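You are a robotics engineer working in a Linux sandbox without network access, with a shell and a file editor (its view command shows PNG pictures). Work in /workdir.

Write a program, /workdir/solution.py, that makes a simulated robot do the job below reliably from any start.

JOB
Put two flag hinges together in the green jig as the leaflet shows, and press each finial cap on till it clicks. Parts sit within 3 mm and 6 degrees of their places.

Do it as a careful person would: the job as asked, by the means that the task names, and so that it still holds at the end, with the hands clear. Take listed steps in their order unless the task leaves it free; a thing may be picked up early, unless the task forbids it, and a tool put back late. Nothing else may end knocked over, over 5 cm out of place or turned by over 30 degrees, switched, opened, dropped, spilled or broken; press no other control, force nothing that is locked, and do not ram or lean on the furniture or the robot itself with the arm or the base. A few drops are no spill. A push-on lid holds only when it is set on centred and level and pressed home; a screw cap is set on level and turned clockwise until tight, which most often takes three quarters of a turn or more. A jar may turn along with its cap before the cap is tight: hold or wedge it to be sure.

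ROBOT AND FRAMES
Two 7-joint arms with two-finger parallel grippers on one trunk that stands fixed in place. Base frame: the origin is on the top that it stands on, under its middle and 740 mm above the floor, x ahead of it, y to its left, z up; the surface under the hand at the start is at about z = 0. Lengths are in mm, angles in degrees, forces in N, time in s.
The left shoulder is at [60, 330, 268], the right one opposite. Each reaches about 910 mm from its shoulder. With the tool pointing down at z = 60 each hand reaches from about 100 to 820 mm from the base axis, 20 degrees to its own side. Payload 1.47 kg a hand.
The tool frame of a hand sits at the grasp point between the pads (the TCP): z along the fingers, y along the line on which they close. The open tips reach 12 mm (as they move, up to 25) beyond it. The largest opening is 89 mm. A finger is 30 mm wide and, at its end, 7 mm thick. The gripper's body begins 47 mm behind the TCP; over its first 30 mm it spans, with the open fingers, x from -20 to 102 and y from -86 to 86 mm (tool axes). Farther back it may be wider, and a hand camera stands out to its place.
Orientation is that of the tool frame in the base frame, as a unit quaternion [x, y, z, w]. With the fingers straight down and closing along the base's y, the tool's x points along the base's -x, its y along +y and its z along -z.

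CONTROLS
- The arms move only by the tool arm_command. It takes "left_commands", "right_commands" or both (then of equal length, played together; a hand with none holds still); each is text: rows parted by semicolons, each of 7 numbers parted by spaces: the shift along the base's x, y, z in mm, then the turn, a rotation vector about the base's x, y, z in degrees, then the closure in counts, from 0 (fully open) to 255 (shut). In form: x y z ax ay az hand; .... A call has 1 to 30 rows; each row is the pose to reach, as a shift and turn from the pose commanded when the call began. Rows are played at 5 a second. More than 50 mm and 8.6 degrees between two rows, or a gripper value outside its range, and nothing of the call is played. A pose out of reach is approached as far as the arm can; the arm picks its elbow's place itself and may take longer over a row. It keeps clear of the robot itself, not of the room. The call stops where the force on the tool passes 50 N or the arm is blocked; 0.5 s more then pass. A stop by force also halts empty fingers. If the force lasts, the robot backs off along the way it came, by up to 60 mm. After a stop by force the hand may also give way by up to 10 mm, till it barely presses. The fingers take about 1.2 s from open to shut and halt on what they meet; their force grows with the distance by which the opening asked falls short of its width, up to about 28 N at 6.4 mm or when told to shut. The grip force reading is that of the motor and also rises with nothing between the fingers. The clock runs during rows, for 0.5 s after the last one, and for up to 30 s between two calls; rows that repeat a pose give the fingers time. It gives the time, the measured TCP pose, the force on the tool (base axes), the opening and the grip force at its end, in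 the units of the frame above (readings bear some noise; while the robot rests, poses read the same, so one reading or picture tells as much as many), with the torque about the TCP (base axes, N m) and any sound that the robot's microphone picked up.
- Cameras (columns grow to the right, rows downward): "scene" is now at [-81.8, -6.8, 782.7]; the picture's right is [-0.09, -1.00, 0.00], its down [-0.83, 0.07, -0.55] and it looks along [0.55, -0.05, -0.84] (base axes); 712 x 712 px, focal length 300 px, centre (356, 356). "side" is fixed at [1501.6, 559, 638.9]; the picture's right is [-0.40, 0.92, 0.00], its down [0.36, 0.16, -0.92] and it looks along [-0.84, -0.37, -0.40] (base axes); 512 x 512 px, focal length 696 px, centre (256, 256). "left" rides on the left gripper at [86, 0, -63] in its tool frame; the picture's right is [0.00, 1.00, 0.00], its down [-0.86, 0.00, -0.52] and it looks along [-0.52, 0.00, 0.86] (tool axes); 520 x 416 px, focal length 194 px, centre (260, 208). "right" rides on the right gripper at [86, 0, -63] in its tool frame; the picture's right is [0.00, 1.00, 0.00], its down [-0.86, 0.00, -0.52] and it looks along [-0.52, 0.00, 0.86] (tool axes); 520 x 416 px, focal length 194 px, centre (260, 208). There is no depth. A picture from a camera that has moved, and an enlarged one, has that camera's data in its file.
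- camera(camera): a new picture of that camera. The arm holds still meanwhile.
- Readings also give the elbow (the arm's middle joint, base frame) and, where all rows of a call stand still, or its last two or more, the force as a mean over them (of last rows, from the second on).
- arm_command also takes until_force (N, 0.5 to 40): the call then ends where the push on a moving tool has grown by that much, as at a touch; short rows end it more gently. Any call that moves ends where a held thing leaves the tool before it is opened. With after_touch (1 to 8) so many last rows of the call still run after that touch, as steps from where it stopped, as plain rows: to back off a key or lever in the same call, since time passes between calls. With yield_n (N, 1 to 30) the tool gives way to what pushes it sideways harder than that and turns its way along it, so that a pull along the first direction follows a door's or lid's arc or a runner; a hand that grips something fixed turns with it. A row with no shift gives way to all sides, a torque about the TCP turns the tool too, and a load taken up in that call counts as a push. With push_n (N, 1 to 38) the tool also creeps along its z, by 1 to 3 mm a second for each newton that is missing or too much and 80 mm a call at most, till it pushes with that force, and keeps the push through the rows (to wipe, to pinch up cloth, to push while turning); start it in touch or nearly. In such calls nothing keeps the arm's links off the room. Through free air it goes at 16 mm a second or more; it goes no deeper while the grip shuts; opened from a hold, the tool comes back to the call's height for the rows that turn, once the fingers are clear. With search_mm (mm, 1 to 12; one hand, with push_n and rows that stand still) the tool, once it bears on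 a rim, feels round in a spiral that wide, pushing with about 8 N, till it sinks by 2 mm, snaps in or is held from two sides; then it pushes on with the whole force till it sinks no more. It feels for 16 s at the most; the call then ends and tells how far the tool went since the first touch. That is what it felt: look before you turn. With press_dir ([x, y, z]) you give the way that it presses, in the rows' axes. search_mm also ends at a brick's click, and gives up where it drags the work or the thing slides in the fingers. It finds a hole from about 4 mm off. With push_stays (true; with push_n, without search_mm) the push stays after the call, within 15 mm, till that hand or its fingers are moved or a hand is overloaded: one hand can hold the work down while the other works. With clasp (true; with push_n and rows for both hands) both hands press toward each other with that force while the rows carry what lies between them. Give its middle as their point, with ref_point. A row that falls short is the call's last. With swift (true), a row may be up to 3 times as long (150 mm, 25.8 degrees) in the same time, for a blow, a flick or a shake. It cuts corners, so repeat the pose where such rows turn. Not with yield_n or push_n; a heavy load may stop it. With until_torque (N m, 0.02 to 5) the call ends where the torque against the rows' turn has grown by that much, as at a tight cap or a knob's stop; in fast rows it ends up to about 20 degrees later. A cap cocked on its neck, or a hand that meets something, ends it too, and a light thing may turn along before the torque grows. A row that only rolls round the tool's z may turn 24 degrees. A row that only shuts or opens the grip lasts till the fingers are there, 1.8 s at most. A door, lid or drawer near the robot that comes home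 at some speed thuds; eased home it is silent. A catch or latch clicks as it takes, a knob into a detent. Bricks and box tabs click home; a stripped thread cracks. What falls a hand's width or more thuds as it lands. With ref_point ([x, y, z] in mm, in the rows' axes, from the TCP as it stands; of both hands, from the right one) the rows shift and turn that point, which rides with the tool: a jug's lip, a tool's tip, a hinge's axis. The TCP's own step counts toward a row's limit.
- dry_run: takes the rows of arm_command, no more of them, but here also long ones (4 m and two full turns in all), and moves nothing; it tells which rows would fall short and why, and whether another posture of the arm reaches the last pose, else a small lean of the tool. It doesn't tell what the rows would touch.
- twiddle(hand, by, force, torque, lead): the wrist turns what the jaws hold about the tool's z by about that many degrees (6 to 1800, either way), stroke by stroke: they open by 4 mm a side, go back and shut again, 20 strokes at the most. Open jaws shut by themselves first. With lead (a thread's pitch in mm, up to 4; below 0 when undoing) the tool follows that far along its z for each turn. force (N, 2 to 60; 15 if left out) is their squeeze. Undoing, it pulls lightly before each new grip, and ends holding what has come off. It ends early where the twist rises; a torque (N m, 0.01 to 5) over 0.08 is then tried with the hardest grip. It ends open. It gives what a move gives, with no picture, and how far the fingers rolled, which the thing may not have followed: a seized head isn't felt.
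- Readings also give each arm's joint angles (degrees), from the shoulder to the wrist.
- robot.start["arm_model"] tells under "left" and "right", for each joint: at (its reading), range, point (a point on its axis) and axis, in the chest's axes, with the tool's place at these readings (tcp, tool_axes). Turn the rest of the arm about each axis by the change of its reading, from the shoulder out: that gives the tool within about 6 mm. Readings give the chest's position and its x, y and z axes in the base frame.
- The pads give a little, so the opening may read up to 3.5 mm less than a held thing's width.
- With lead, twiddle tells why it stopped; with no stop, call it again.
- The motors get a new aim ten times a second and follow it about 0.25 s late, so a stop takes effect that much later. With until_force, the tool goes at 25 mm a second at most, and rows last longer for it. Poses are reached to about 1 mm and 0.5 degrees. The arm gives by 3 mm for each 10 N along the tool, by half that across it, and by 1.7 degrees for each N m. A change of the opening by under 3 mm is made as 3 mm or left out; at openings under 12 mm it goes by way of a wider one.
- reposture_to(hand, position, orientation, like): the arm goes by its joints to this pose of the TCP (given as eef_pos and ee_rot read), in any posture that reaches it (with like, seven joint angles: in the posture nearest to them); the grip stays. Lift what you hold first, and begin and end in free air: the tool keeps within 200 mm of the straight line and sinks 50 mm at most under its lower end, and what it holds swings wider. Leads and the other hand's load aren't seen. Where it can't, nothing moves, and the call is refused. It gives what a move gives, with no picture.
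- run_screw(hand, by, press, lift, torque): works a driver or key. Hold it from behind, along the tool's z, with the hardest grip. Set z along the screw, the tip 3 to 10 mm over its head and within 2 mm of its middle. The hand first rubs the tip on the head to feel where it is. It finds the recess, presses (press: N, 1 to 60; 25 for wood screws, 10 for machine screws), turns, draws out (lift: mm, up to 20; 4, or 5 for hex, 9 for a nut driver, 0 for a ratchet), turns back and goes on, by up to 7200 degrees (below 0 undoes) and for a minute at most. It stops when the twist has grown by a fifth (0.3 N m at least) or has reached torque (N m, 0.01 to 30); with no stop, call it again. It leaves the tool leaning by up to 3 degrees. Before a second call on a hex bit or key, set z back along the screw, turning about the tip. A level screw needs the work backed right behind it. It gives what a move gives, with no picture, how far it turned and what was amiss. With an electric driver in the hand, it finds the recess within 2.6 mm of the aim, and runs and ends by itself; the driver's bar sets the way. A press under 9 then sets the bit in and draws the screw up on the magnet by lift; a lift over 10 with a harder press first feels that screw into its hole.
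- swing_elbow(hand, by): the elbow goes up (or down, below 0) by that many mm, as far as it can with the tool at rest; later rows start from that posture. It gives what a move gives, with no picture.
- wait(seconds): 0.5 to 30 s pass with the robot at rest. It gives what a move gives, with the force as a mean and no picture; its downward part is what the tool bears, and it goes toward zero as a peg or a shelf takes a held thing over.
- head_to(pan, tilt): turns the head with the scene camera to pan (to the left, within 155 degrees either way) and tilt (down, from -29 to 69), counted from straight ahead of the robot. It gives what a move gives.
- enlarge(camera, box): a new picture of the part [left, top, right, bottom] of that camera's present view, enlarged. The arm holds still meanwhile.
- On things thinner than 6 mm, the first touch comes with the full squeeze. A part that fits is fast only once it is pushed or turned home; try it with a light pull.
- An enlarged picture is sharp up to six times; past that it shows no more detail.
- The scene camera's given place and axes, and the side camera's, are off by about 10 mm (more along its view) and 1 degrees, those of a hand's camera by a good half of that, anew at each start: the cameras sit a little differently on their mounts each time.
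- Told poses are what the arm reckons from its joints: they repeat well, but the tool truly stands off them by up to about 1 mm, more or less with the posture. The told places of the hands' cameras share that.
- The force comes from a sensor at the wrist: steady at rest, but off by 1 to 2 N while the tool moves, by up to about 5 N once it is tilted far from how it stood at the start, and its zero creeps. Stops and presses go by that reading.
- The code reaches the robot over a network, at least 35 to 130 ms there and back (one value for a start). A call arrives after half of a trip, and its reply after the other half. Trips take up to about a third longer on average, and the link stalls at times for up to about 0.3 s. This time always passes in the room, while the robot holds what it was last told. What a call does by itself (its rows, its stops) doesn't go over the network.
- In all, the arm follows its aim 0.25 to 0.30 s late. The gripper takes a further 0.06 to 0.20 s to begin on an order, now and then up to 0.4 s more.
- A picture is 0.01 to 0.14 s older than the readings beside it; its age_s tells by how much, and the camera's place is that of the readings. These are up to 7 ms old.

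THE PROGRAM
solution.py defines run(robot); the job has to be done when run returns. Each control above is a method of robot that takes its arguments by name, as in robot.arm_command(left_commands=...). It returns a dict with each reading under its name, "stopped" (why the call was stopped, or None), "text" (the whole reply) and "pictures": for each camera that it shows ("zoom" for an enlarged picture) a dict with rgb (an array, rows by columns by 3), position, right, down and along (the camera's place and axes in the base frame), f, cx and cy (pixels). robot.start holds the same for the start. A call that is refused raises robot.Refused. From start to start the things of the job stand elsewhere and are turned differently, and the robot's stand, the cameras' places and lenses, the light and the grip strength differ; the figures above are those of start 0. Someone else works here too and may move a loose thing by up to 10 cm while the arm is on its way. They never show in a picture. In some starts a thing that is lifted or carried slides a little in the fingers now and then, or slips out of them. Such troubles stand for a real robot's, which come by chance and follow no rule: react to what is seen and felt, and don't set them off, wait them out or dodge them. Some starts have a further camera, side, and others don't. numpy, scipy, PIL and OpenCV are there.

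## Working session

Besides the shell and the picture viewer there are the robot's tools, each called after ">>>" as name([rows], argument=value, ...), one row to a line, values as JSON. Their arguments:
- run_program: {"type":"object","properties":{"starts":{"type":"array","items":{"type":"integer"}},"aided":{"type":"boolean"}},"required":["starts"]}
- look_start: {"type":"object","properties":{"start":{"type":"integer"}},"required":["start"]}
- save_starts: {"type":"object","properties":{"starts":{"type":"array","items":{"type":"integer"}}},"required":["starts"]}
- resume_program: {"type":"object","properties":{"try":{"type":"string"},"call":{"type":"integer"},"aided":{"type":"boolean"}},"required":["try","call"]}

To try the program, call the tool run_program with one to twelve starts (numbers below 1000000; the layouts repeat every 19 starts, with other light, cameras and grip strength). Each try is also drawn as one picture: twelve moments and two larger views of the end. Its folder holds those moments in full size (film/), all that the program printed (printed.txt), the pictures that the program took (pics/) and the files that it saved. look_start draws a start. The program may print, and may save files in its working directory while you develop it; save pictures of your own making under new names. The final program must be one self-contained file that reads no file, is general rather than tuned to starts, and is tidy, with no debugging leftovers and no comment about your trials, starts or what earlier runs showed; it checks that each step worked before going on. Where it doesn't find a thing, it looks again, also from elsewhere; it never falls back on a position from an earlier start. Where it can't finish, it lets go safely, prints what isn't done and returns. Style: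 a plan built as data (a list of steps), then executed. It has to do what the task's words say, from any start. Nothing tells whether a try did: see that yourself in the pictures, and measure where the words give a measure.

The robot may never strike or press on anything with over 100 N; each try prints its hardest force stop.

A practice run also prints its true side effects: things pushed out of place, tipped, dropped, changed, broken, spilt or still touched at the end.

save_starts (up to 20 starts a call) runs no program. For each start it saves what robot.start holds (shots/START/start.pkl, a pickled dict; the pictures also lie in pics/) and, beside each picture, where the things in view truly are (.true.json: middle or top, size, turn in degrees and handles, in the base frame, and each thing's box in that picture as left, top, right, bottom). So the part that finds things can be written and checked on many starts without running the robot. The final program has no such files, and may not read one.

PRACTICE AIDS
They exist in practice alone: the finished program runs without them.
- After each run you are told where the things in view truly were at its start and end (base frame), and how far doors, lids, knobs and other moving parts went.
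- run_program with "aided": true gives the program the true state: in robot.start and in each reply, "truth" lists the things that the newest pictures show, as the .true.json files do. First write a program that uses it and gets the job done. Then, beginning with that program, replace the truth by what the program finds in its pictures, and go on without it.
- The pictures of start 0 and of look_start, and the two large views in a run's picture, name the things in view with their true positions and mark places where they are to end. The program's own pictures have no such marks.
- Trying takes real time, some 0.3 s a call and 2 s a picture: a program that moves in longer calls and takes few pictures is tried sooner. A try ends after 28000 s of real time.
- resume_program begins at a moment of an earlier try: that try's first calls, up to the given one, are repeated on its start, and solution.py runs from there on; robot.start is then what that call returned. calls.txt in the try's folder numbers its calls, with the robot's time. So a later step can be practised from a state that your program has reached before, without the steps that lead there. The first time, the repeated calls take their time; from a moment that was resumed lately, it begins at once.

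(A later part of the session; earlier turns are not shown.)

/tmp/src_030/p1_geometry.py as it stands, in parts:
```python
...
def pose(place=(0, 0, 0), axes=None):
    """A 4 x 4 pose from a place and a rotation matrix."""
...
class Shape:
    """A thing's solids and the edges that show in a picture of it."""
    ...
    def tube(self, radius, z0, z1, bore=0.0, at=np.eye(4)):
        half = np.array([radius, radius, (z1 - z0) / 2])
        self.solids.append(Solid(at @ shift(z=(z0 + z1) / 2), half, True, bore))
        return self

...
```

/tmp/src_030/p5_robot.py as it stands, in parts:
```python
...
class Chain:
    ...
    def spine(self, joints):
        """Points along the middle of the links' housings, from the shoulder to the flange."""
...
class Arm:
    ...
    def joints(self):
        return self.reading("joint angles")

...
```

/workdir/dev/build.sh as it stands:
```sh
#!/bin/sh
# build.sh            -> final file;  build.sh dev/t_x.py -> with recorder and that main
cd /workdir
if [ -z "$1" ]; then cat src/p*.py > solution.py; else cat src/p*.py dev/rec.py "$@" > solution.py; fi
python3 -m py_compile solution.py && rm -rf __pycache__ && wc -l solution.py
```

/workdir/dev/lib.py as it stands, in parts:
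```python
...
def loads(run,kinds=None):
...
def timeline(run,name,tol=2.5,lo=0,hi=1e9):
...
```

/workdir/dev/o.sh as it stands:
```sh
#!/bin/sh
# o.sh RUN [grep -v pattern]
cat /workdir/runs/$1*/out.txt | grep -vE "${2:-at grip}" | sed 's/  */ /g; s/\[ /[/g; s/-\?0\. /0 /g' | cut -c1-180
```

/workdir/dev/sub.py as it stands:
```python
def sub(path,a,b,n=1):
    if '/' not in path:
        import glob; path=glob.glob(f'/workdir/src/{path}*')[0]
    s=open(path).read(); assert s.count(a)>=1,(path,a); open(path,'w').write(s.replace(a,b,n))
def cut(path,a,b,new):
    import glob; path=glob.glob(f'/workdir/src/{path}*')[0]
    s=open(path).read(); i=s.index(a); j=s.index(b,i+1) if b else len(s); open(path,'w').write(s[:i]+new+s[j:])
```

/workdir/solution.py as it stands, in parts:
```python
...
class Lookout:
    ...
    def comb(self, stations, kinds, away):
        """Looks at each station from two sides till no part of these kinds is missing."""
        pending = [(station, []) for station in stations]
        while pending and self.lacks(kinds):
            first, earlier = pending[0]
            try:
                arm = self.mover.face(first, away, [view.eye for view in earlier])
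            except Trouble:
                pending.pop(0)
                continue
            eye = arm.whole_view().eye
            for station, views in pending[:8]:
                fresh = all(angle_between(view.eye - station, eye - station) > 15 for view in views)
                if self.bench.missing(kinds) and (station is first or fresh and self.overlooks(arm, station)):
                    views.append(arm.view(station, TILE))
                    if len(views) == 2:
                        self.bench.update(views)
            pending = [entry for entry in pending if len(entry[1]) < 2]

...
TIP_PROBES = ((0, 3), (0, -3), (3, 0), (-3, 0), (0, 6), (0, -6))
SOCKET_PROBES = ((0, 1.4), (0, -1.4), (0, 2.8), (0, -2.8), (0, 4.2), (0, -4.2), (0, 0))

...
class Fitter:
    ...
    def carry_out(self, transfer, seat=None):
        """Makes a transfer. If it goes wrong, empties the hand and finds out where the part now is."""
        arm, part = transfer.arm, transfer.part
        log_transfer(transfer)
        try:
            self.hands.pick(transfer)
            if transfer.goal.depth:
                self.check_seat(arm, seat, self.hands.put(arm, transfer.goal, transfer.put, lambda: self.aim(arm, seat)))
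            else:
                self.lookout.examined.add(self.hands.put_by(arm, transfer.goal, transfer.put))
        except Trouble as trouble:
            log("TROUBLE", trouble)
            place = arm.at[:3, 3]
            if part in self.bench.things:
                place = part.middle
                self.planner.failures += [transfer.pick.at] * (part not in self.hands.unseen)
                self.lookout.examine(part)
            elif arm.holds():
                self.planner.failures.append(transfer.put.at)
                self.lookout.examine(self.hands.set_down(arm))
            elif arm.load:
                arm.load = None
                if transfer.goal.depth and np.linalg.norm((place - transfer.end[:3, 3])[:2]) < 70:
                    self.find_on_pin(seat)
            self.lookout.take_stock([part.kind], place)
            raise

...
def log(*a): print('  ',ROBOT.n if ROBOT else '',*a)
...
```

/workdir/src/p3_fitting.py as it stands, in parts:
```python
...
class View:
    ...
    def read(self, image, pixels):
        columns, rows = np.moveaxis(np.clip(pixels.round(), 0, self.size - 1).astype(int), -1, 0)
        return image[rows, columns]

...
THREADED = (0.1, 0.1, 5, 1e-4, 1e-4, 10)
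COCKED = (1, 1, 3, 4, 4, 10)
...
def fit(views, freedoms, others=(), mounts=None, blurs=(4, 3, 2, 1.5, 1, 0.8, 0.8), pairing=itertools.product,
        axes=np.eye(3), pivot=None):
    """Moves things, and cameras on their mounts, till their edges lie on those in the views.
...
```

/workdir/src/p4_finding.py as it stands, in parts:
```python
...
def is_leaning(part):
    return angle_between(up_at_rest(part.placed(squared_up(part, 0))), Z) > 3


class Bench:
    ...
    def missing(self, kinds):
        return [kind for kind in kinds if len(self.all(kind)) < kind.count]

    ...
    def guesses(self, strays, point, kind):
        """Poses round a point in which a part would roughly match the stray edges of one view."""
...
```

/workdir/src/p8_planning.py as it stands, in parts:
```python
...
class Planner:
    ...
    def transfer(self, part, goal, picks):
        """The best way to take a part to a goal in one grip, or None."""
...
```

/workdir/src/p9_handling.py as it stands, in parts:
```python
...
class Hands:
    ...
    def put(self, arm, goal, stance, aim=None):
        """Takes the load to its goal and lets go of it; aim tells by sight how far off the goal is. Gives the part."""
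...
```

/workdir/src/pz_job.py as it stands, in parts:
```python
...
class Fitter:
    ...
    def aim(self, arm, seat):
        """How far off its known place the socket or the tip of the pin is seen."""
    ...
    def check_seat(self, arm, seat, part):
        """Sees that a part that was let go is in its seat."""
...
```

```bash
cd /workdir
f() { sh dev/o.sh $1 "at grip|\| off|^jig|PROBE|sight" | awk -v a=$2 -v b=$3 '$1+0>=a && $1+0<=b' | cut -c1-130 | sed 's/ of 9//' | tr '\n' ';'; echo; }; f 032_start84 105 172; f 032_start86 108 156; python3 - <<'E'
exec(open('/workdir/dev/lib.py').read())
timeline('032_start84','hinge pin',.9,128,134); timeline('032_start86','hinge pin',.9,135,140)
for run,lo,hi in (('032_start84',115,160),('032_start86',120,140)):
  for n,v,t,c,x,tool in loads(run,['pin']):
    if lo<n<hi: print(n,'model',t.middle,'true',c,x.get('tilt'),'y',tool[:3,1])
E
```

```text
 105 aim [0.1 -1. 0.1] 0.83; 107 lowered -0.0; 110 check [0.2 -0.7 0 ] [0.1 0.2 0.4] 0.78; 110 transfer left pin [217.6 48.9 59.5] tilt 0 s0.0 w 10 21 hold [0 0 41.] tilts 0 0 cost 2.5 to [567. 26. 63.] cpu 120; 123 load [-0.1 0 -0.4] [0.2 0 0 ] 0.81 gap 10.0; 125 sound 0.0024535302283084093; 128 load [-0.1 0 0 ] [0 -0.1 0 ] 0.80 gap 10.0; 129 aim [0 -1.6 0 ] 0.96; 131 lowered 7.5; 133 lowered 7.6; 135 lowered 9.2; 137 lowered 7.3; 139 lowered 9.1; 141 lowered 9.1; 143 lowered 8.8; 145 lowered 9.1; 146 SEARCHED [-5.6 -7.3 8.7]; 150 SLID [-3.9 0.1 -0.5] [-0.2 -9.9 0 ] 0.75 gap 10.0; 152 load [0.1 0 0 ] [0 0.1 0 ] 0.81 gap 10.0; 154 sound -0.6276476767105237; 157 load [0.3 0 0.2] [0 -0.2 0 ] 0.82 gap 10.0; 158 aim [0.2 -1.5 0 ] 0.94; 160 lowered 0.0; 163 check [-0.1 -0.2 0 ] [0.2 0.1 0.6] 0.81; 163 transfer left leaf [564.1 100.9 20 ] tilt 0 s8.5 w 3 14 hold [36.1 0 35.7] tilts 15 15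 cost 6.2 to [431. 25. 38.] cpu 133;
 109 load [0 0 -0.1] [0 -0.2 0 ] 0.70 gap 22.0; 111 lowered -0.2 of 0; 113 transfer right pin [115.5 89. 59.5] tilt 0 s0.0 w 10 21 hold [-8.5 0 40.3] tilts 15 15 cost 6.2 to [275. 369. 63.] cpu 171; 127 SLID [-2.4 -0.1 9.9] [-0.1 -0.1 0 ] 0.70 gap 10.1; 129 load [0 0 0.2] [0 0.1 0 ] 0.78 gap 10.1; 131 sound 0.4941743969410197; 134 load [-0.3 -0.1 -0.1] [0.1 0 0 ] 0.73 gap 10.1; 135 aim [-0.1 0.3 -0.1] 0.81; 137 lowered 7.2; 139 lowered 9.0; 141 lowered 9.0; 143 lowered 9.1; 145 lowered 9.0; 147 lowered 9.0; 149 lowered 9.0; 151 lowered 7.9; 152 SEARCHED [-0.1 -0.6 -0.1]; 155 check [0.7 0 0 ] [-0.1 -0.2 -0.7] 0.84; 155 transfer right pin [133.5 41.8 59.5] tilt 0 s0.0 w 10 21 hold [0 0 41.] tilts 0 0 cost 3.6 to [275. 233. 64.] cpu 178;
130 arm_ [568.0, 25.0, 85.0] -141.0 0; 131 arm_ [568.0, 25.0, 71.0] -141.0 0; 132 arm_ [569.0, 24.0, 85.0] -141.0 0; 133 arm_ [569.0, 25.0, 71.0] -141.0 0; 134 arm_ [567.0, 23.0, 85.0] -141.0 0; 
136 arm_ [276.0, 369.0, 85.0] -141.0 0; 137 arm_ [276.0, 369.0, 71.0] -141.0 0; 138 arm_ [275.0, 371.0, 86.0] -142.0 0; 139 arm_ [275.0, 371.0, 73.0] -142.0 0; 140 arm_ [276.0, 368.0, 84.0] -142.0 0; 
123 model [ 0.    0.   40.95] true [ 0.8  -0.12 41.2 ] 0 y [ 0. -1. -0.]
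128 model [-0.06 -0.   40.6 ] true [ 0.02  0.08 40.6 ] 0 y [ 0. -1. -0.]
150 model [-0.16  0.01 40.59] true [-2.92 -0.27 39.91] 10 y [ 0. -1.  0.]
152 model [-4.02  0.06 40.13] true [-2.38  0.58 39.48] 0 y [ 0. -1. -0.]
157 model [-3.85  0.08 39.53] true [-2.89 -0.02 39.39] 0 y [ 0. -1. -0.]
127 model [-8.54  0.   40.33] true [-11.82   0.62  51.08] 0 y [0.87 0.5  0.  ]
129 model [-10.89  -0.07  50.19] true [-10.85   0.7   51.44] 0 y [0.87 0.49 0.  ]
134 model [-11.01  -0.05  50.89] true [-11.73   0.09  50.69] 0 y [ 0.86  0.5  -0.01]
```

```bash
cd /workdir && cat > /tmp/e.py <<'E'
exec(open('/workdir/dev/sub.py').read())
sub('p9','SOCKET_PROBES = ((0, 1.4),','SOCKET_PROBES = ((0.9, 0), (-0.9, 0), (0, 1.4),')
sub('pz','''        except Trouble as trouble:
            log("TROUBLE", trouble)''','''        except Trouble:
            log("TROUBLE", __import__("sys").exc_info()[1])''')
sub('/workdir/dev/build.sh','cat src/p*.py > solution.py;','''cat src/p*.py | grep -vE '^ *log(_[a-z]+)?\\(' > solution.py;''')
E
python3 /tmp/e.py; cat > dev/lint.py <<'E'
import ast,re,builtins,symtable
s=open('/workdir/solution.py').read(); T=ast.parse(s)
for i,l in enumerate(s.split('\n'),1):
    if len(l)>120: print('LONG',i,len(l),l.strip())
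words=re.findall(r'[A-Za-z_]\w*',re.sub(r'#.*','',re.sub(r'""".*?"""','',s,flags=re.S)))
from collections import Counter; C=Counter(words)
for n in ast.walk(T):
    if isinstance(n,(ast.FunctionDef,ast.ClassDef)) and C[n.name]<2 and n.name not in('run',): print('UNUSED def',n.name)
    if isinstance(n,ast.Attribute) and isinstance(n.ctx,ast.Store) and C[n.attr]<2: print('UNUSED attr',n.attr)
    if isinstance(n,ast.FunctionDef):
        st={m.id for m in ast.walk(n) if isinstance(m,ast.Name) and isinstance(m.ctx,ast.Store)}|{a.arg for a in n.args.args}
        ld={m.id for m in ast.walk(n) if isinstance(m,ast.Name) and isinstance(m.ctx,ast.Load)}
        for v in st-ld-{'_'}: print('UNUSED local',n.name,v)
top=symtable.symtable(s,'s','exec'); G={x.get_name() for x in top.get_symbols() if x.is_assigned() or x.is_imported() or x.is_namespace()}
for g in G:
    if C[g]<2 and g!='run': print('UNUSED global',g)
def walk(t):
    for x in t.get_symbols():
        if x.is_global() and x.get_name() not in G and not hasattr(builtins,x.get_name()): print('UNDEFINED',x.get_name())
    for c in t.get_children(): walk(c)
walk(top)
E
sh dev/build.sh && python3 dev/lint.py
```

```text
2662 solution.py
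LONG 1319 123 spine, links = self.chain.spine(self.joints[None])[:, 0], Shape(1).tube(66, -100, 56, at=pose(self.chain.shoulder))
LONG 1767 121 """Makes sure of where the parts of these kinds are; searches outward from a point for those that are missing."""
LONG 2216 124 """Feels for the top under the open fingers, and takes the height at which they will just graze it as they close."""
LONG 2514 121 fit(views, {guess: COCKED if is_leaning(guess) else THREADED}, self.bench.things, blurs=(6, 4, 3, 2, 1.5, 1))
LONG 2539 121 self.check_seat(arm, seat, self.hands.put(arm, transfer.goal, transfer.put, lambda: self.aim(arm, seat)))
UNUSED local raised self
UNUSED def __str__
```

```bash
cd /workdir && ls && sh dev/build.sh && python3 dev/lint.py; cat dev/build.sh; wc -l solution.py src/*
```

```text
data
dev
pics
runs
shots
solution.py
src
start0
2662 solution.py
LONG 1319 123 spine, links = self.chain.spine(self.joints[None])[:, 0], Shape(1).tube(66, -100, 56, at=pose(self.chain.shoulder))
LONG 1767 121 """Makes sure of where the parts of these kinds are; searches outward from a point for those that are missing."""
LONG 2216 124 """Feels for the top under the open fingers, and takes the height at which they will just graze it as they close."""
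LONG 2514 121 fit(views, {guess: COCKED if is_leaning(guess) else THREADED}, self.bench.things, blurs=(6, 4, 3, 2, 1.5, 1))
LONG 2539 121 self.check_seat(arm, seat, self.hands.put(arm, transfer.goal, transfer.put, lambda: self.aim(arm, seat)))
UNUSED local raised self
UNUSED def __str__
#!/bin/sh
# build.sh            -> final file;  build.sh dev/t_x.py -> with recorder and that main
cd /workdir
if [ -z "$1" ]; then cat src/p*.py | grep -vE '^ *log(_[a-z]+)?\(' > solution.py; else cat src/p*.py dev/rec.py "$@" > solution.py; fi
python3 -m py_compile solution.py && rm -rf __pycache__ && wc -l solution.py
  2662 solution.py
    12 src/p0_head.py
   336 src/p1_geometry.py
   158 src/p2_shapes.py
   300 src/p3_fitting.py
   380 src/p4_finding.py
   220 src/p5_robot.py
   235 src/p6_motion.py
   163 src/p7_looking.py
   315 src/p8_planning.py
   293 src/p9_handling.py
   270 src/pz_job.py
  5344 total
```

```bash
cd /workdir && grep -n -B3 -A6 "spine, links = " src/p5_robot.py; grep -n -B2 -A3 "Makes sure of where the parts" src/p7_looking.py; grep -n -B2 -A3 "Feels for the top under" src/p9_handling.py; grep -n -B6 -A4 "guess: COCKED" src/pz_job.py; grep -n -B8 -A4 "self.check_seat(arm, seat, self.hands.put" src/pz_job.py; grep -n -B2 -A8 "def raised" src/p6_motion.py; grep -n "raised(" src/*
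```

```text
130-
131-    def body(self):
132-        """The arm as it stands, from the shoulder out to the fingers."""
133:        spine, links = self.chain.spine(self.joints[None])[:, 0], Shape(1).tube(66, -100, 56, at=pose(self.chain.shoulder))
134-        for a, b in zip(spine, spine[1:]):
135-            beyond = 0.6 * LINK_RADIUS * unit(b - a)
136-            links.rod(a - beyond, b + beyond, LINK_RADIUS)
137-        return [obstacle(links), obstacle(gripper_shape(round(self.gap)), self.at),
138-                *(obstacle(FINGER, self.at @ at) for at in finger_frames(self.gap))]
139-
125-
126-    def take_stock(self, kinds, middle):
127:        """Makes sure of where the parts of these kinds are; searches outward from a point for those that are missing."""
128-        if len(self.bench.all(*BOARDS)) < len(BOARDS):
129-            for board in self.find_fixtures([]):
130-                self.inspect(board)
99-    @staticmethod
100-    def skim(arm, grip):
101:        """Feels for the top under the open fingers, and takes the height at which they will just graze it as they close."""
102-        planned = arm.aim
103-        growth = (finger_reach(grip.pinch.width) - finger_reach(grip.opening)) * -planned[2, 2]
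104-        touched = arm.line(lifted(planned, -growth - 3.5), 0.8, until_force=3)
110-        guesses = [due.placed(lifted(due.at, rise) @ turn(Z, angle)) for rise, angle in grid(rises, angles)]
111-        tip, half = lifted(due.at, PIN_TIP - due.at[2, 3]), seat.kind.height / 2
112-        guesses += [due.placed(tip @ turn(Z, angle) @ turn(Y, cocked) @ shift(z=half - sunk))
113-                    for angle, cocked, sunk in grid(np.arange(0, 360, 30), (10, 20), (2, 6))]
114-        guesses = guesses[:1] + sorted(guesses[1:], key=lambda guess: -agreement(coarse, guess, self.bench.things))[:8]
115-        for guess in guesses:
116:            fit(views, {guess: COCKED if is_leaning(guess) else THREADED}, self.bench.things, blurs=(6, 4, 3, 2, 1.5, 1))
117-            guess.score = agreement(coarse, guess, self.bench.things)
118-        part = max(guesses, key=lambda guess: guess.score)
119-        log("on pin", desc(part), part.score, part.offset_from(due))
120-        if part.score > 0.55:
136-
137-    def carry_out(self, transfer, seat=None):
138-        """Makes a transfer. If it goes wrong, empties the hand and finds out where the part now is."""
139-        arm, part = transfer.arm, transfer.part
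140-        log_transfer(transfer)
141-        try:
142-            self.hands.pick(transfer)
143-            if transfer.goal.depth:
144:                self.check_seat(arm, seat, self.hands.put(arm, transfer.goal, transfer.put, lambda: self.aim(arm, seat)))
145-            else:
146-                self.lookout.examined.add(self.hands.put_by(arm, transfer.goal, transfer.put))
147-        except Trouble:
148-            log("TROUBLE", __import__("sys").exc_info()[1])
96-        return (room >= np.minimum(np.minimum(first + 0.1 * gone, last + 0.1 * (gone[-1] - gone)), SPARE)).all()
97-
98:    def raised(self, arm, joints, height, stiff=2):
99-        """A posture like this one with the hand at least so high, drawn in where it has to be."""
100-        at = arm.chain.forward(joints[None])[0][0]
101-        if at[2, 3] > height - 20:
102-            return []
103-        inward = unit((arm.chain.shoulder - at[:3, 3]) * [1, 1, 0])
104-        poses = np.array([pose((height - at[2, 3]) * Z + drawn * inward) @ at for drawn in (0, 50, -50, 120, -120)])
105-        found, reached = arm.chain.solve(poses, np.tile(joints, (len(poses), 1)), stiff)
106-        return list(found[reached][:1])
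src/p6_motion.py:98:    def raised(self, arm, joints, height, stiff=2):
src/p6_motion.py:116:            up, down = self.raised(arm, start, height), self.raised(arm, goal, height)
src/p6_motion.py:120:            up, down = self.raised(arm, start, first), self.raised(arm, goal, last)
src/p6_motion.py:186:        for joints in self.raised(arm, arm.joints, HIGH, stiff=0):
```

```bash
cd /workdir && cat dev/sub.py && python3 - <<'E'
import sys; sys.path.insert(0,'dev')
from sub import sub
sub('p5','''        spine, links = self.chain.spine(self.joints[None])[:, 0], Shape(1).tube(66, -100, 56, at=pose(self.chain.shoulder))
''','''        spine = self.chain.spine(self.joints[None])[:, 0]
        links = Shape(1).tube(66, -100, 56, at=pose(self.chain.shoulder))
''')
sub('p7','"""Makes sure of where the parts of these kinds are; searches outward from a point for those that are missing."""','"""Makes sure of where the parts of these kinds are; searches outward from a point for missing ones."""')
sub('p9','"""Feels for the top under the open fingers, and takes the height at which they will just graze it as they close."""','"""Feels for the top under the open fingers, and takes the height at which they just graze it as they close."""')
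sub('pz','''            fit(views, {guess: COCKED if is_leaning(guess) else THREADED}, self.bench.things, blurs=(6, 4, 3, 2, 1.5, 1))
''','''            freedom = COCKED if is_leaning(guess) else THREADED
            fit(views, {guess: freedom}, self.bench.things, blurs=(6, 4, 3, 2, 1.5, 1))
''')
sub('pz','''                self.check_seat(arm, seat, self.hands.put(arm, transfer.goal, transfer.put, lambda: self.aim(arm, seat)))
''','''                due = self.hands.put(arm, transfer.goal, transfer.put, lambda: self.aim(arm, seat))
                self.check_seat(arm, seat, due)
''')
sub('p6','''    def raised(self, arm, joints, height, stiff=2):''','''    @staticmethod
    def raised(arm, joints, height, stiff=2):''')
E
sh dev/build.sh && python3 dev/lint.py; sed -n 1,270p src/pz_job.py
```

```text
def sub(path,a,b,n=1):
    if '/' not in path:
        import glob; path=glob.glob(f'/workdir/src/{path}*')[0]
    s=open(path).read(); assert s.count(a)>=1,(path,a); open(path,'w').write(s.replace(a,b,n))
def cut(path,a,b,new):
    import glob; path=glob.glob(f'/workdir/src/{path}*')[0]
    s=open(path).read(); i=s.index(a); j=s.index(b,i+1) if b else len(s); open(path,'w').write(s[:i]+new+s[j:])
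2666 solution.py
UNUSED def __str__


# ---------------------------------------------------------------- the job

GOOD_ENOUGH = (14, 30, 75)      # the costs under which no further route of one, two or three transfers is looked for


@dataclass(frozen=True)
class Seat:
    """A part's place in one of the two hinges."""
    name: str
    kind: Kind
    bottom: float           # the height of its underside
    floor: float            # the fingers stay over this height
    flag: float             # degrees from pointing outward
    end: int                # 0 or 1: at which end of the jig

    def __str__(self):
        return f"{self.name} of hinge {self.end + 1}"

    @property
    def depth(self):
        return (JIG_TOP if self.kind is PIN else PIN_TIP) - self.bottom

    def at(self, jig):
        height = self.bottom + self.kind.height / 2
        return jig.at @ turn(Z, 180 * self.end) @ shift(SOCKET_X, 0, height) @ turn(Z, self.flag)

    def goal(self, jig):
        poses = self.at(jig) @ (SPINS if self.kind.round else SPINS[:1])
        return Goal(poses, self.floor, self.depth)


LAYERS = [("pin", PIN, SOCKET_FLOOR, 40, 0), ("lower leaf", LEAF, 18, 36, 0), ("thrust ring", RING, 58, 50, 0),
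          ("upper leaf", LEAF, 66, 84, 180), ("washer", WASHER, 106, 100, 0), ("cap", CAP, 112, 102, 0)]
SEATS = [Seat(*layer, end) for layer in LAYERS for end in (0, 1)]
LAST_SEATS = {seat.kind: seat for seat in SEATS}


class Fitter:
    """Does the steps of the plan."""

    def __init__(self, robot):
        self.rig, self.bench = Rig(robot), Bench()
        self.mover = Mover(self.rig, self.bench)
        self.lookout, self.planner = Lookout(self.mover), Planner(self.mover)
        self.hands = Hands(self.planner)
        self.clicked = {}       # seat -> whether its part clicked as it was put there

    def aim(self, arm, seat):
        """How far off its known place the socket or the tip of the pin is seen."""
        place = seat.at(self.bench.jig)[:3, 3]
        if seat.kind is PIN:
            mark, point = self.bench.jig, place * [1, 1, 0] + JIG_TOP * Z
        else:
            mark = self.bench.mounted[SEATS[seat.end]]
            point = carry(mark.at, (PIN.height / 2 - 4) * Z)
        view = arm.view(point, 24)
        view.robot_parts.append(arm.load.placed(arm.at @ arm.load.at))
        seen = fit_closely(view, mark, ACROSS_ONLY, self.bench.besides(mark))
        log("aim", seen.middle - mark.middle, "%.2f" % seen.score)
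        if seen.score < 0.3 or seen.offset_from(mark) > 5:
            seen = mark
        return (carry(seen.at @ inverse(mark.at), point) - place) * [1, 1, 0]

    def best_route(self, seat):
        """The first transfer of the best route by which a part can get to a seat, or None."""
        goal = seat.goal(self.bench.jig)
        parts = sorted(self.bench.loose(seat.kind), key=lambda part: distance(part.at, goal.poses[0]))
        parts = [part for part in parts if np.linalg.norm((part.at - goal.poses[0])[:2, 3]) < 9] or parts
        best = None
        for (hops, good_enough), part in itertools.product(enumerate(GOOD_ENOUGH, 1), parts):
            if not best or best.cost > good_enough:
                best = cheapest([best, self.planner.route(part, goal, hops)])
        return best

    def aside(self, part):
        """A transfer that puts a part down on a free spot, at best one from which it goes to a seat; or None."""
        goal = LAST_SEATS[part.kind].goal(self.bench.jig)
        return self.planner.route(part, goal, 2) or next(self.planner.stops(part), None)

    def next_transfer(self, seat):
        """Takes a part toward a seat, or else moves one that keeps a hand from doing so."""
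        transfer, due = self.best_route(seat), self.bench.loose(seat.kind)
        for other in self.bench.loose(*PARTS):
            if not transfer and any(0 < distance(part.at, other.at) < 130 for part in due):
                with self.bench.supposing(without=[other]):
                    helps = self.best_route(seat)
                transfer = helps and self.aside(other)
        if not transfer:
            for part in due:
                self.lookout.examine(part)
            raise Trouble(f"no {seat.kind.name} " + ("can be taken there" if due else "is found"))
        return transfer

    def will_be_shut_in(self, part):
        """Whether the hinges, as far as they are built by then, will keep the hands from a part."""
        seat, jig = LAST_SEATS[part.kind], self.bench.jig
        if jig.clearance(part.middle[None])[0] > 110:
            return False
        with self.bench.supposing(also=[Thing(other.kind, other.at(jig)) for other in SEATS[:SEATS.index(seat)]]):
            return not (self.planner.route(part, seat.goal(jig), 1) or any(self.planner.stops(part)))

    def find_on_pin(self, seat):
        """Looks from two sides for a part at a seat or higher up its pin; notes it if it is there."""
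        due = Thing(seat.kind, seat.at(self.bench.jig))
        views = self.lookout.views_of(due.at[:3, 3], 280, 100)
        coarse = [view.shrunk(2) for view in views]
        rises, angles = np.arange(0, seat.depth + 1, 4), np.arange(0, 360, 360 if seat.kind.round else 7.5)
        guesses = [due.placed(lifted(due.at, rise) @ turn(Z, angle)) for rise, angle in grid(rises, angles)]
        tip, half = lifted(due.at, PIN_TIP - due.at[2, 3]), seat.kind.height / 2
        guesses += [due.placed(tip @ turn(Z, angle) @ turn(Y, cocked) @ shift(z=half - sunk))
                    for angle, cocked, sunk in grid(np.arange(0, 360, 30), (10, 20), (2, 6))]
        guesses = guesses[:1] + sorted(guesses[1:], key=lambda guess: -agreement(coarse, guess, self.bench.things))[:8]
        for guess in guesses:
            freedom = COCKED if is_leaning(guess) else THREADED
            fit(views, {guess: freedom}, self.bench.things, blurs=(6, 4, 3, 2, 1.5, 1))
            guess.score = agreement(coarse, guess, self.bench.things)
        part = max(guesses, key=lambda guess: guess.score)
        log("on pin", desc(part), part.score, part.offset_from(due))
        if part.score > 0.55:
            self.bench.things.append(part)
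            if part.offset_from(due) < HOME:
                self.bench.mounted[seat] = part

    def check_seat(self, arm, seat, part):
        """Sees that a part that was let go is in its seat."""
        seen = fit_closely(arm.view(part.middle, part.shape.radius + 12), part, ACROSS, self.bench.things)
        log("check", seen.middle - part.middle, rotation_vector(part.at, seen.at), "%.2f" % seen.score)
        if seen.score > 0.5 and seen.offset_from(part) < 2 and part.lowest < seat.bottom + HOME:
            self.bench.things.append(part)
            self.bench.mounted[seat] = part
        else:
            self.find_on_pin(seat)
        if seat not in self.bench.mounted:
            raise Trouble(f"the {seat.name} is not seen in its place")

    def carry_out(self, transfer, seat=None):
        """Makes a transfer. If it goes wrong, empties the hand and finds out where the part now is."""
        arm, part = transfer.arm, transfer.part
        log_transfer(transfer)
        try:
            self.hands.pick(transfer)
            if transfer.goal.depth:
                due = self.hands.put(arm, transfer.goal, transfer.put, lambda: self.aim(arm, seat))
                self.check_seat(arm, seat, due)
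            else:
                self.lookout.examined.add(self.hands.put_by(arm, transfer.goal, transfer.put))
        except Trouble:
            log("TROUBLE", __import__("sys").exc_info()[1])
            place = arm.at[:3, 3]
            if part in self.bench.things:
                place = part.middle
                self.planner.failures += [transfer.pick.at] * (part not in self.hands.unseen)
                self.lookout.examine(part)
            elif arm.holds():
                self.planner.failures.append(transfer.put.at)
                self.lookout.examine(self.hands.set_down(arm))
            elif arm.load:
                arm.load = None
                if transfer.goal.depth and np.linalg.norm((place - transfer.end[:3, 3])[:2]) < 70:
                    self.find_on_pin(seat)
            self.lookout.take_stock([part.kind], place)
            raise

    def put_aside(self, parts):
        for part in parts:
            transfer = part in self.bench.things and self.aside(part)
            if transfer:
                self.carry_out(transfer)

    def empty_hands(self):
        for arm in self.rig.arms:
            if arm.load:
                kind, place = arm.load.kind, arm.at[:3, 3]
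                if arm.holds():
                    self.lookout.examine(self.hands.set_down(arm))
                arm.load = None
                self.lookout.take_stock([kind], place)

    def get_bearings(self):
        self.lookout.get_bearings()

    def find_parts(self):
        self.lookout.take_stock(PARTS, self.bench.jig.middle)

    def make_room(self):
        self.put_aside(self.bench.on_jig())
        self.put_aside(filter(self.will_be_shut_in, self.bench.loose(LEAF, RING, WASHER, CAP)))

    def mount(self, seat):
        for _ in range(6):
            if not self.bench.loose(seat.kind):
                self.lookout.take_stock([seat.kind], self.bench.jig.middle)
            self.put_aside(self.bench.on_jig())
            clicks = self.rig.clicks
            self.carry_out(self.next_transfer(seat), seat)
            if seat in self.bench.mounted:
                self.clicked[seat] = self.rig.clicks > clicks
                return
        raise Trouble(f"the {seat.name} gets no nearer to its place")

    def press(self, seat):
        if seat not in self.bench.mounted:
            self.mount(seat)
        cap, clicks = self.bench.mounted[seat], self.rig.clicks
        if self.clicked[seat]:
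            return
        if not self.hands.press(cap):
            del self.bench.mounted[seat]
            self.lookout.examine(cap)
            raise Trouble("the cap is not felt on its pin")
        if self.rig.clicks == clicks:
            raise Trouble("the cap did not click")

    def look_over(self, end):
        """Sees from two sides that all the parts of a hinge are in their places."""
        seats = [seat for seat in SEATS if seat.end == end and seat.kind is not PIN]
        views = self.lookout.views_of(SEATS[end].at(self.bench.jig)[:3, 3] + 15 * Z, 300, 85)
        for seat in seats:
            part = self.bench.mounted[seat]
            seen = [fit_closely(view, part, ACROSS, self.bench.besides(part)) for view in views]
            log("over", seat.name, ["%.2f %.1f" % (one.score, one.offset_from(part)) for one in seen])
            if not any(one.score > 0.3 and one.offset_from(part) < HOME for one in seen):
                raise Trouble(f"the {seat.name} is not seen in its place")

    def stand_clear(self):
        """Empties the hands and takes them out of the way."""
        with suppress(Trouble):
            self.empty_hands()
        for arm in self.rig.arms:
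            self.mover.park(arm)


@dataclass(frozen=True)
class Step:
    """One step of the plan; its action checks its own work, and raises Trouble where that fell short."""
    title: str
    action: Callable
    arguments: tuple = ()
    tries: int = 8


PLAN = [
    Step("find the jig and set up the cameras", Fitter.get_bearings, tries=2),
    Step("find the parts", Fitter.find_parts, tries=2),
    Step("make room for the hinges", Fitter.make_room),
    *(Step(f"put the {seat} in its place", Fitter.mount, (seat,)) for seat in SEATS),
    *(Step(f"press the {seat} on till it clicks", Fitter.press, (seat,), 4) for seat in SEATS if seat.kind is CAP),
    *(Step(f"see that hinge {end + 1} is whole", Fitter.look_over, (end,), 2) for end in (0, 1)),
]


def perform(fitter, step):
    """Tries a step till it works, or has failed too often; tells whether it worked."""
    for _ in range(step.tries):
        log_step(fitter, step)
        try:
            fitter.empty_hands()
            step.action(fitter, *step.arguments)
            return True
        except (Trouble, fitter.rig.robot.Refused, np.linalg.LinAlgError) as trouble:
            print(f"Trying to {step.title}: {trouble}.")
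    return False


def run(robot):
    fitter, steps = Fitter(robot), list(PLAN)
    while steps and perform(fitter, steps[0]):
        steps.pop(0)
```

```bash
cd /workdir && tail -12 solution.py && cp solution.py dev/final_v1.py
```

```text
            return True
        except (Trouble, fitter.rig.robot.Refused, np.linalg.LinAlgError) as trouble:
            print(f"Trying to {step.title}: {trouble}.")
    return False


def run(robot):
    fitter, steps = Fitter(robot), list(PLAN)
    while steps and perform(fitter, steps[0]):
        steps.pop(0)
    fitter.stand_clear()
    print("\n".join(f"Not done: {step.title}." for step in steps) or "Both hinges are together and capped.")
```

>>> run_program(starts=[95,96,97,98,99,100])

```text
start 95: the program ran to its end; ended at 786 s after 371 calls; force stops 0; side effects: none; picture: runs/033_start95/film.png
truly, at the start (base frame, mm): headed hinge pin middle [283.0, 168.0, 60.0], turned -165.0 degrees; flag leaf middle [656.0, 60.0, 27.0], turned -14.0 degrees; flag leaf middle [769.0, -13.0, 32.0], turned -130.0 degrees; red thrust ring middle [512.0, -117.0, 11.0], turned 130.0 degrees; brass washer middle [185.0, 143.0, 28.0], turned -165.0 degrees; headed hinge pin middle [235.0, 156.0, 60.0], turned -165.0 degrees; flag leaf middle [682.0, -26.0, 32.0], turned 124.0 degrees; flag leaf middle [524.0, -72.0, 20.0], turned 121.0 degrees; red thrust ring middle [387.0, -71.0, 4.0], turned 33.0 degrees; brass washer middle [138.0, 130.0, 28.0], turned -165.0 degrees; black finial cap middle [257.0, -93.0, 9.0], turned -39.0 degrees; black finial cap middle [377.0, 122.0, 9.0], turned 154.0 degrees; flag hinge pair leaflet middle [587.0, -265.0, 133.0], turned -169.0 degrees; wooden pin board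 middle [222.0, 116.0, 17.0], turned -165.0 degrees
truly, at the end (base frame, mm): headed hinge pin middle [568.0, 26.0, 64.0], turned 155.0 degrees; flag leaf middle [592.0, 25.0, 38.0], turned 0.0 degrees; flag leaf middle [455.0, 25.0, 86.0], turned -1.0 degrees; red thrust ring middle [432.0, 26.0, 62.0], turned 90.0 degrees; brass washer middle [569.0, 26.0, 108.0], turned 164.0 degrees; headed hinge pin middle [432.0, 25.0, 64.0], turned 170.0 degrees; flag leaf middle [545.0, 26.0, 86.0], turned -180.0 degrees; flag leaf middle [408.0, 25.0, 38.0], turned -179.0 degrees; red thrust ring middle [569.0, 26.0, 62.0], turned 53.0 degrees; brass washer middle [432.0, 26.0, 108.0], turned 149.0 degrees; black finial cap middle [432.0, 25.0, 125.0], turned 165.0 degrees; black finial cap middle [568.0, 26.0, 125.0], turned -94.0 degrees
Trying to put the thrust ring of hinge 2 in its place: the thrust ring is not seen where it was.
Both hinges are together and capped.

start 96: the program ran to its end; ended at 949 s after 438 calls; force stops 0; side effects: none; picture: runs/033_start96/film.png
truly, at the start (base frame, mm): headed hinge pin middle [612.0, 298.0, 60.0], turned 6.0 degrees; flag leaf middle [167.0, 87.0, 29.0], turned -43.0 degrees; flag leaf middle [251.0, -76.0, 26.0], turned -69.0 degrees; red thrust ring middle [632.0, 519.0, 4.0], turned -152.0 degrees; brass washer middle [713.0, 309.0, 28.0], turned 6.0 degrees; headed hinge pin middle [662.0, 303.0, 60.0], turned 6.0 degrees; flag leaf middle [190.0, -128.0, 20.0], turned 162.0 degrees; flag leaf middle [125.0, -70.0, 20.0], turned 176.0 degrees; red thrust ring middle [457.0, 305.0, 4.0], turned -4.0 degrees; brass washer middle [761.0, 314.0, 28.0], turned 6.0 degrees; black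 finial cap middle [690.0, 345.0, 25.0], turned 159.0 degrees; black finial cap middle [585.0, 192.0, 9.0], turned 97.0 degrees; flag hinge pair leaflet middle [349.0, 420.0, 133.0], turned 46.0 degrees; wooden leaf board middle [233.0, 30.0, 13.0], turned 29.0 degrees
truly, at the end (base frame, mm): headed hinge pin middle [490.0, 242.0, 64.0], turned -5.0 degrees; flag leaf middle [507.0, 259.0, 38.0], turned 45.0 degrees; flag leaf middle [378.0, 130.0, 38.0], turned -135.0 degrees; red thrust ring middle [395.0, 146.0, 62.0], turned 144.0 degrees; brass washer middle [491.0, 242.0, 108.0], turned -13.0 degrees; headed hinge pin middle [394.0, 146.0, 64.0], turned -43.0 degrees; flag leaf middle [411.0, 163.0, 86.0], turned 46.0 degrees; flag leaf middle [474.0, 226.0, 86.0], turned -136.0 degrees; red thrust ring middle [491.0, 242.0, 62.0], turned -97.0 degrees; brass washer middle [394.0, 146.0, 108.0], turned -101.0 degrees; black finial cap middle [490.0, 242.0, 125.0], turned -51.0 degrees; black finial cap middle [394.0, 146.0, 125.0], turned -21.0 degrees; flag hinge pair leaflet middle [349.0, 420.0, 133.0], turned 46.0 degrees
Both hinges are together and capped.

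start 97: the program ran to its end; ended at 937 s after 420 calls; force stops 0; side effects: none; picture: runs/033_start97/film.png
truly, at the start (base frame, mm): headed hinge pin middle [227.0, 65.0, 60.0], turned -117.0 degrees; flag leaf middle [218.0, 719.0, 20.0], turned -141.0 degrees; flag leaf middle [380.0, 582.0, 20.0], turned 36.0 degrees; red thrust ring middle [395.0, 388.0, 4.0], turned -49.0 degrees; brass washer middle [181.0, -26.0, 28.0], turned -117.0 degrees; headed hinge pin middle [204.0, 20.0, 60.0], turned -117.0 degrees; flag leaf middle [146.0, 266.0, 20.0], turned -128.0 degrees; flag leaf middle [214.0, 342.0, 20.0], turned -90.0 degrees; red thrust ring middle [333.0, 375.0, 4.0], turned -73.0 degrees; brass washer middle [159.0, -69.0, 28.0], turned -117.0 degrees; black finial cap middle [178.0, 211.0, 9.0], turned 37.0 degrees; black finial cap middle [167.0, 146.0, 9.0], turned 160.0 degrees; wooden leaf board middle [275.0, 580.0, 13.0], turned -90.0 degrees; flag hinge pair leaflet middle [552.0, 230.0, 133.0], turned -90.0 degrees; wooden pin board middle [225.0, -15.0, 17.0], turned -117.0 degrees
truly, at the end (base frame, mm): headed hinge pin middle [275.0, 369.0, 64.0], turned -77.0 degrees; flag leaf middle [275.0, 208.0, 38.0], turned -90.0 degrees; flag leaf middle [275.0, 392.0, 38.0], turned 90.0 degrees; red thrust ring middle [275.0, 369.0, 62.0], turned -110.0 degrees; brass washer middle [275.0, 369.0, 108.0], turned 33.0 degrees; headed hinge pin middle [275.0, 232.0, 64.0], turned -126.0 degrees; flag leaf middle [275.0, 255.0, 86.0], turned 91.0 degrees; flag leaf middle [275.0, 345.0, 86.0], turned -90.0 degrees; red thrust ring middle [275.0, 231.0, 62.0], turned -171.0 degrees; brass washer middle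 [275.0, 232.0, 108.0], turned -133.0 degrees; black finial cap middle [275.0, 232.0, 125.0], turned -74.0 degrees; black finial cap middle [275.0, 369.0, 125.0], turned -57.0 degrees
Both hinges are together and capped.

start 98: the simulator could not run this start; take another

start 99: the program ran to its end; ended at 1072 s after 479 calls; force stops 0; side effects: none; picture: runs/033_start99/film.png
truly, at the start (base frame, mm): headed hinge pin middle [258.0, -505.0, 60.0], turned -87.0 degrees; flag leaf middle [97.0, -10.0, 32.0], turned 36.0 degrees; flag leaf middle [227.0, 31.0, 20.0], turned -89.0 degrees; red thrust ring middle [374.0, -207.0, 4.0], turned 171.0 degrees; brass washer middle [264.0, -607.0, 28.0], turned -87.0 degrees; headed hinge pin middle [261.0, -555.0, 60.0], turned -87.0 degrees; flag leaf middle [342.0, -155.0, 20.0], turned -167.0 degrees; flag leaf middle [255.0, -78.0, 12.0], turned 180.0 degrees; red thrust ring middle [339.0, -353.0, 4.0], turned -154.0 degrees; brass washer middle [267.0, -655.0, 28.0], turned -87.0 degrees; black finial cap middle [168.0, -664.0, 9.0], turned -12.0 degrees; black finial cap middle [265.0, -353.0, 26.0], turned 78.0 degrees; wooden leaf board middle [161.0, -54.0, 13.0], turned -75.0 degrees; flag hinge pair leaflet middle [556.0, -396.0, 133.0], turned -75.0 degrees
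truly, at the end (base frame, mm): headed hinge pin middle [275.0, -231.0, 64.0], turned -26.0 degrees; flag leaf middle [275.0, -392.0, 38.0], turned -90.0 degrees; flag leaf middle [275.0, -255.0, 86.0], turned -90.0 degrees; red thrust ring middle [275.0, -231.0, 62.0], turned 108.0 degrees; brass washer middle [275.0, -231.0, 108.0], turned 67.0 degrees; headed hinge pin middle [275.0, -368.0, 64.0], turned -103.0 degrees; flag leaf middle [275.0, -208.0, 38.0], turned 90.0 degrees; flag leaf middle [275.0, -345.0, 86.0], turned 89.0 degrees; red thrust ring middle [275.0, -368.0, 62.0], turned -147.0 degrees; brass washer middle [275.0, -368.0, 108.0], turned -114.0 degrees; black finial cap middle [275.0, -368.0, 125.0], turned 5.0 degrees; black finial cap middle [275.0, -231.0, 125.0], turned -64.0 degrees
Trying to put the cap of hinge 1 in its place: the cap is not seen where it was.
Both hinges are together and capped.

start 100: the program ran to its end; ended at 10446 s after 3474 calls; force stops 0; side effects: none; picture: runs/033_start100/film.png
truly, at the start (base frame, mm): headed hinge pin middle [472.0, -490.0, 60.0], turned -52.0 degrees; flag leaf middle [-55.0, -105.0, 20.0], turned -73.0 degrees; flag leaf middle [334.0, -175.0, 6.0], turned -20.0 degrees; red thrust ring middle [269.0, -322.0, 4.0], turned 17.0 degrees; brass washer middle [535.0, -571.0, 28.0], turned -52.0 degrees; headed hinge pin middle [503.0, -530.0, 60.0], turned -52.0 degrees; flag leaf middle [100.0, 5.0, 27.0], turned -105.0 degrees; flag leaf middle [62.0, -134.0, 32.0], turned -9.0 degrees; red thrust ring middle [427.0, -574.0, 4.0], turned 39.0 degrees; brass washer middle [565.0, -608.0, 28.0], turned -52.0 degrees; black finial cap middle [489.0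, -299.0, 9.0], turned -7.0 degrees; black finial cap middle [484.0, -426.0, 9.0], turned 102.0 degrees; flag hinge pair leaflet middle [459.0, -63.0, 133.0], turned -48.0 degrees; wooden pin board middle [544.0, -525.0, 17.0], turned -52.0 degrees; wooden leaf board middle [103.0, -132.0, 13.0], turned -46.0 degrees
truly, at the end (base frame, mm): headed hinge pin middle [288.0, -253.0, 64.0], turned -54.0 degrees; flag leaf middle [304.0, -269.0, 86.0], turned -45.0 degrees; flag leaf middle [368.0, -332.0, 86.0], turned 135.0 degrees; red thrust ring middle [287.0, -253.0, 62.0], turned 45.0 degrees; brass washer middle [287.0, -253.0, 108.0], turned -33.0 degrees; headed hinge pin middle [384.0, -348.0, 64.0], turned -46.0 degrees; flag leaf middle [401.0, -366.0, 38.0], turned -45.0 degrees; flag leaf middle [271.0, -236.0, 38.0], turned 135.0 degrees; red thrust ring middle [385.0, -349.0, 62.0], turned 129.0 degrees; brass washer middle [385.0, -350.0, 117.0], turned 2.0 degrees; black finial cap middle [489.0, -299.0, 9.0], turned -7.0 degrees; black finial cap middle [292.0, -514.0, 9.0], turned 135.0 degrees
Trying to put the washer of hinge 2 in its place: the washer is not seen in its place.
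Trying to put the washer of hinge 2 in its place: no washer is found.
Trying to put the washer of hinge 2 in its place: no washer is found.
Trying to put the washer of hinge 2 in its place: no washer is found.
Trying to put the washer of hinge 2 in its place: no washer is found.
Trying to put the washer of hinge 2 in its place: no washer is found.
Trying to put the washer of hinge 2 in its place: no washer is found.
Trying to put the washer of hinge 2 in its place: no washer is found.
Not done: put the washer of hinge 2 in its place.
Not done: put the cap of hinge 1 in its place.
Not done: put the cap of hinge 2 in its place.
Not done: press the cap of hinge 1 on till it clicks.
Not done: press the cap of hinge 2 on till it clicks.
Not done: see that hinge 1 is whole.
Not done: see that hinge 2 is whole.
```

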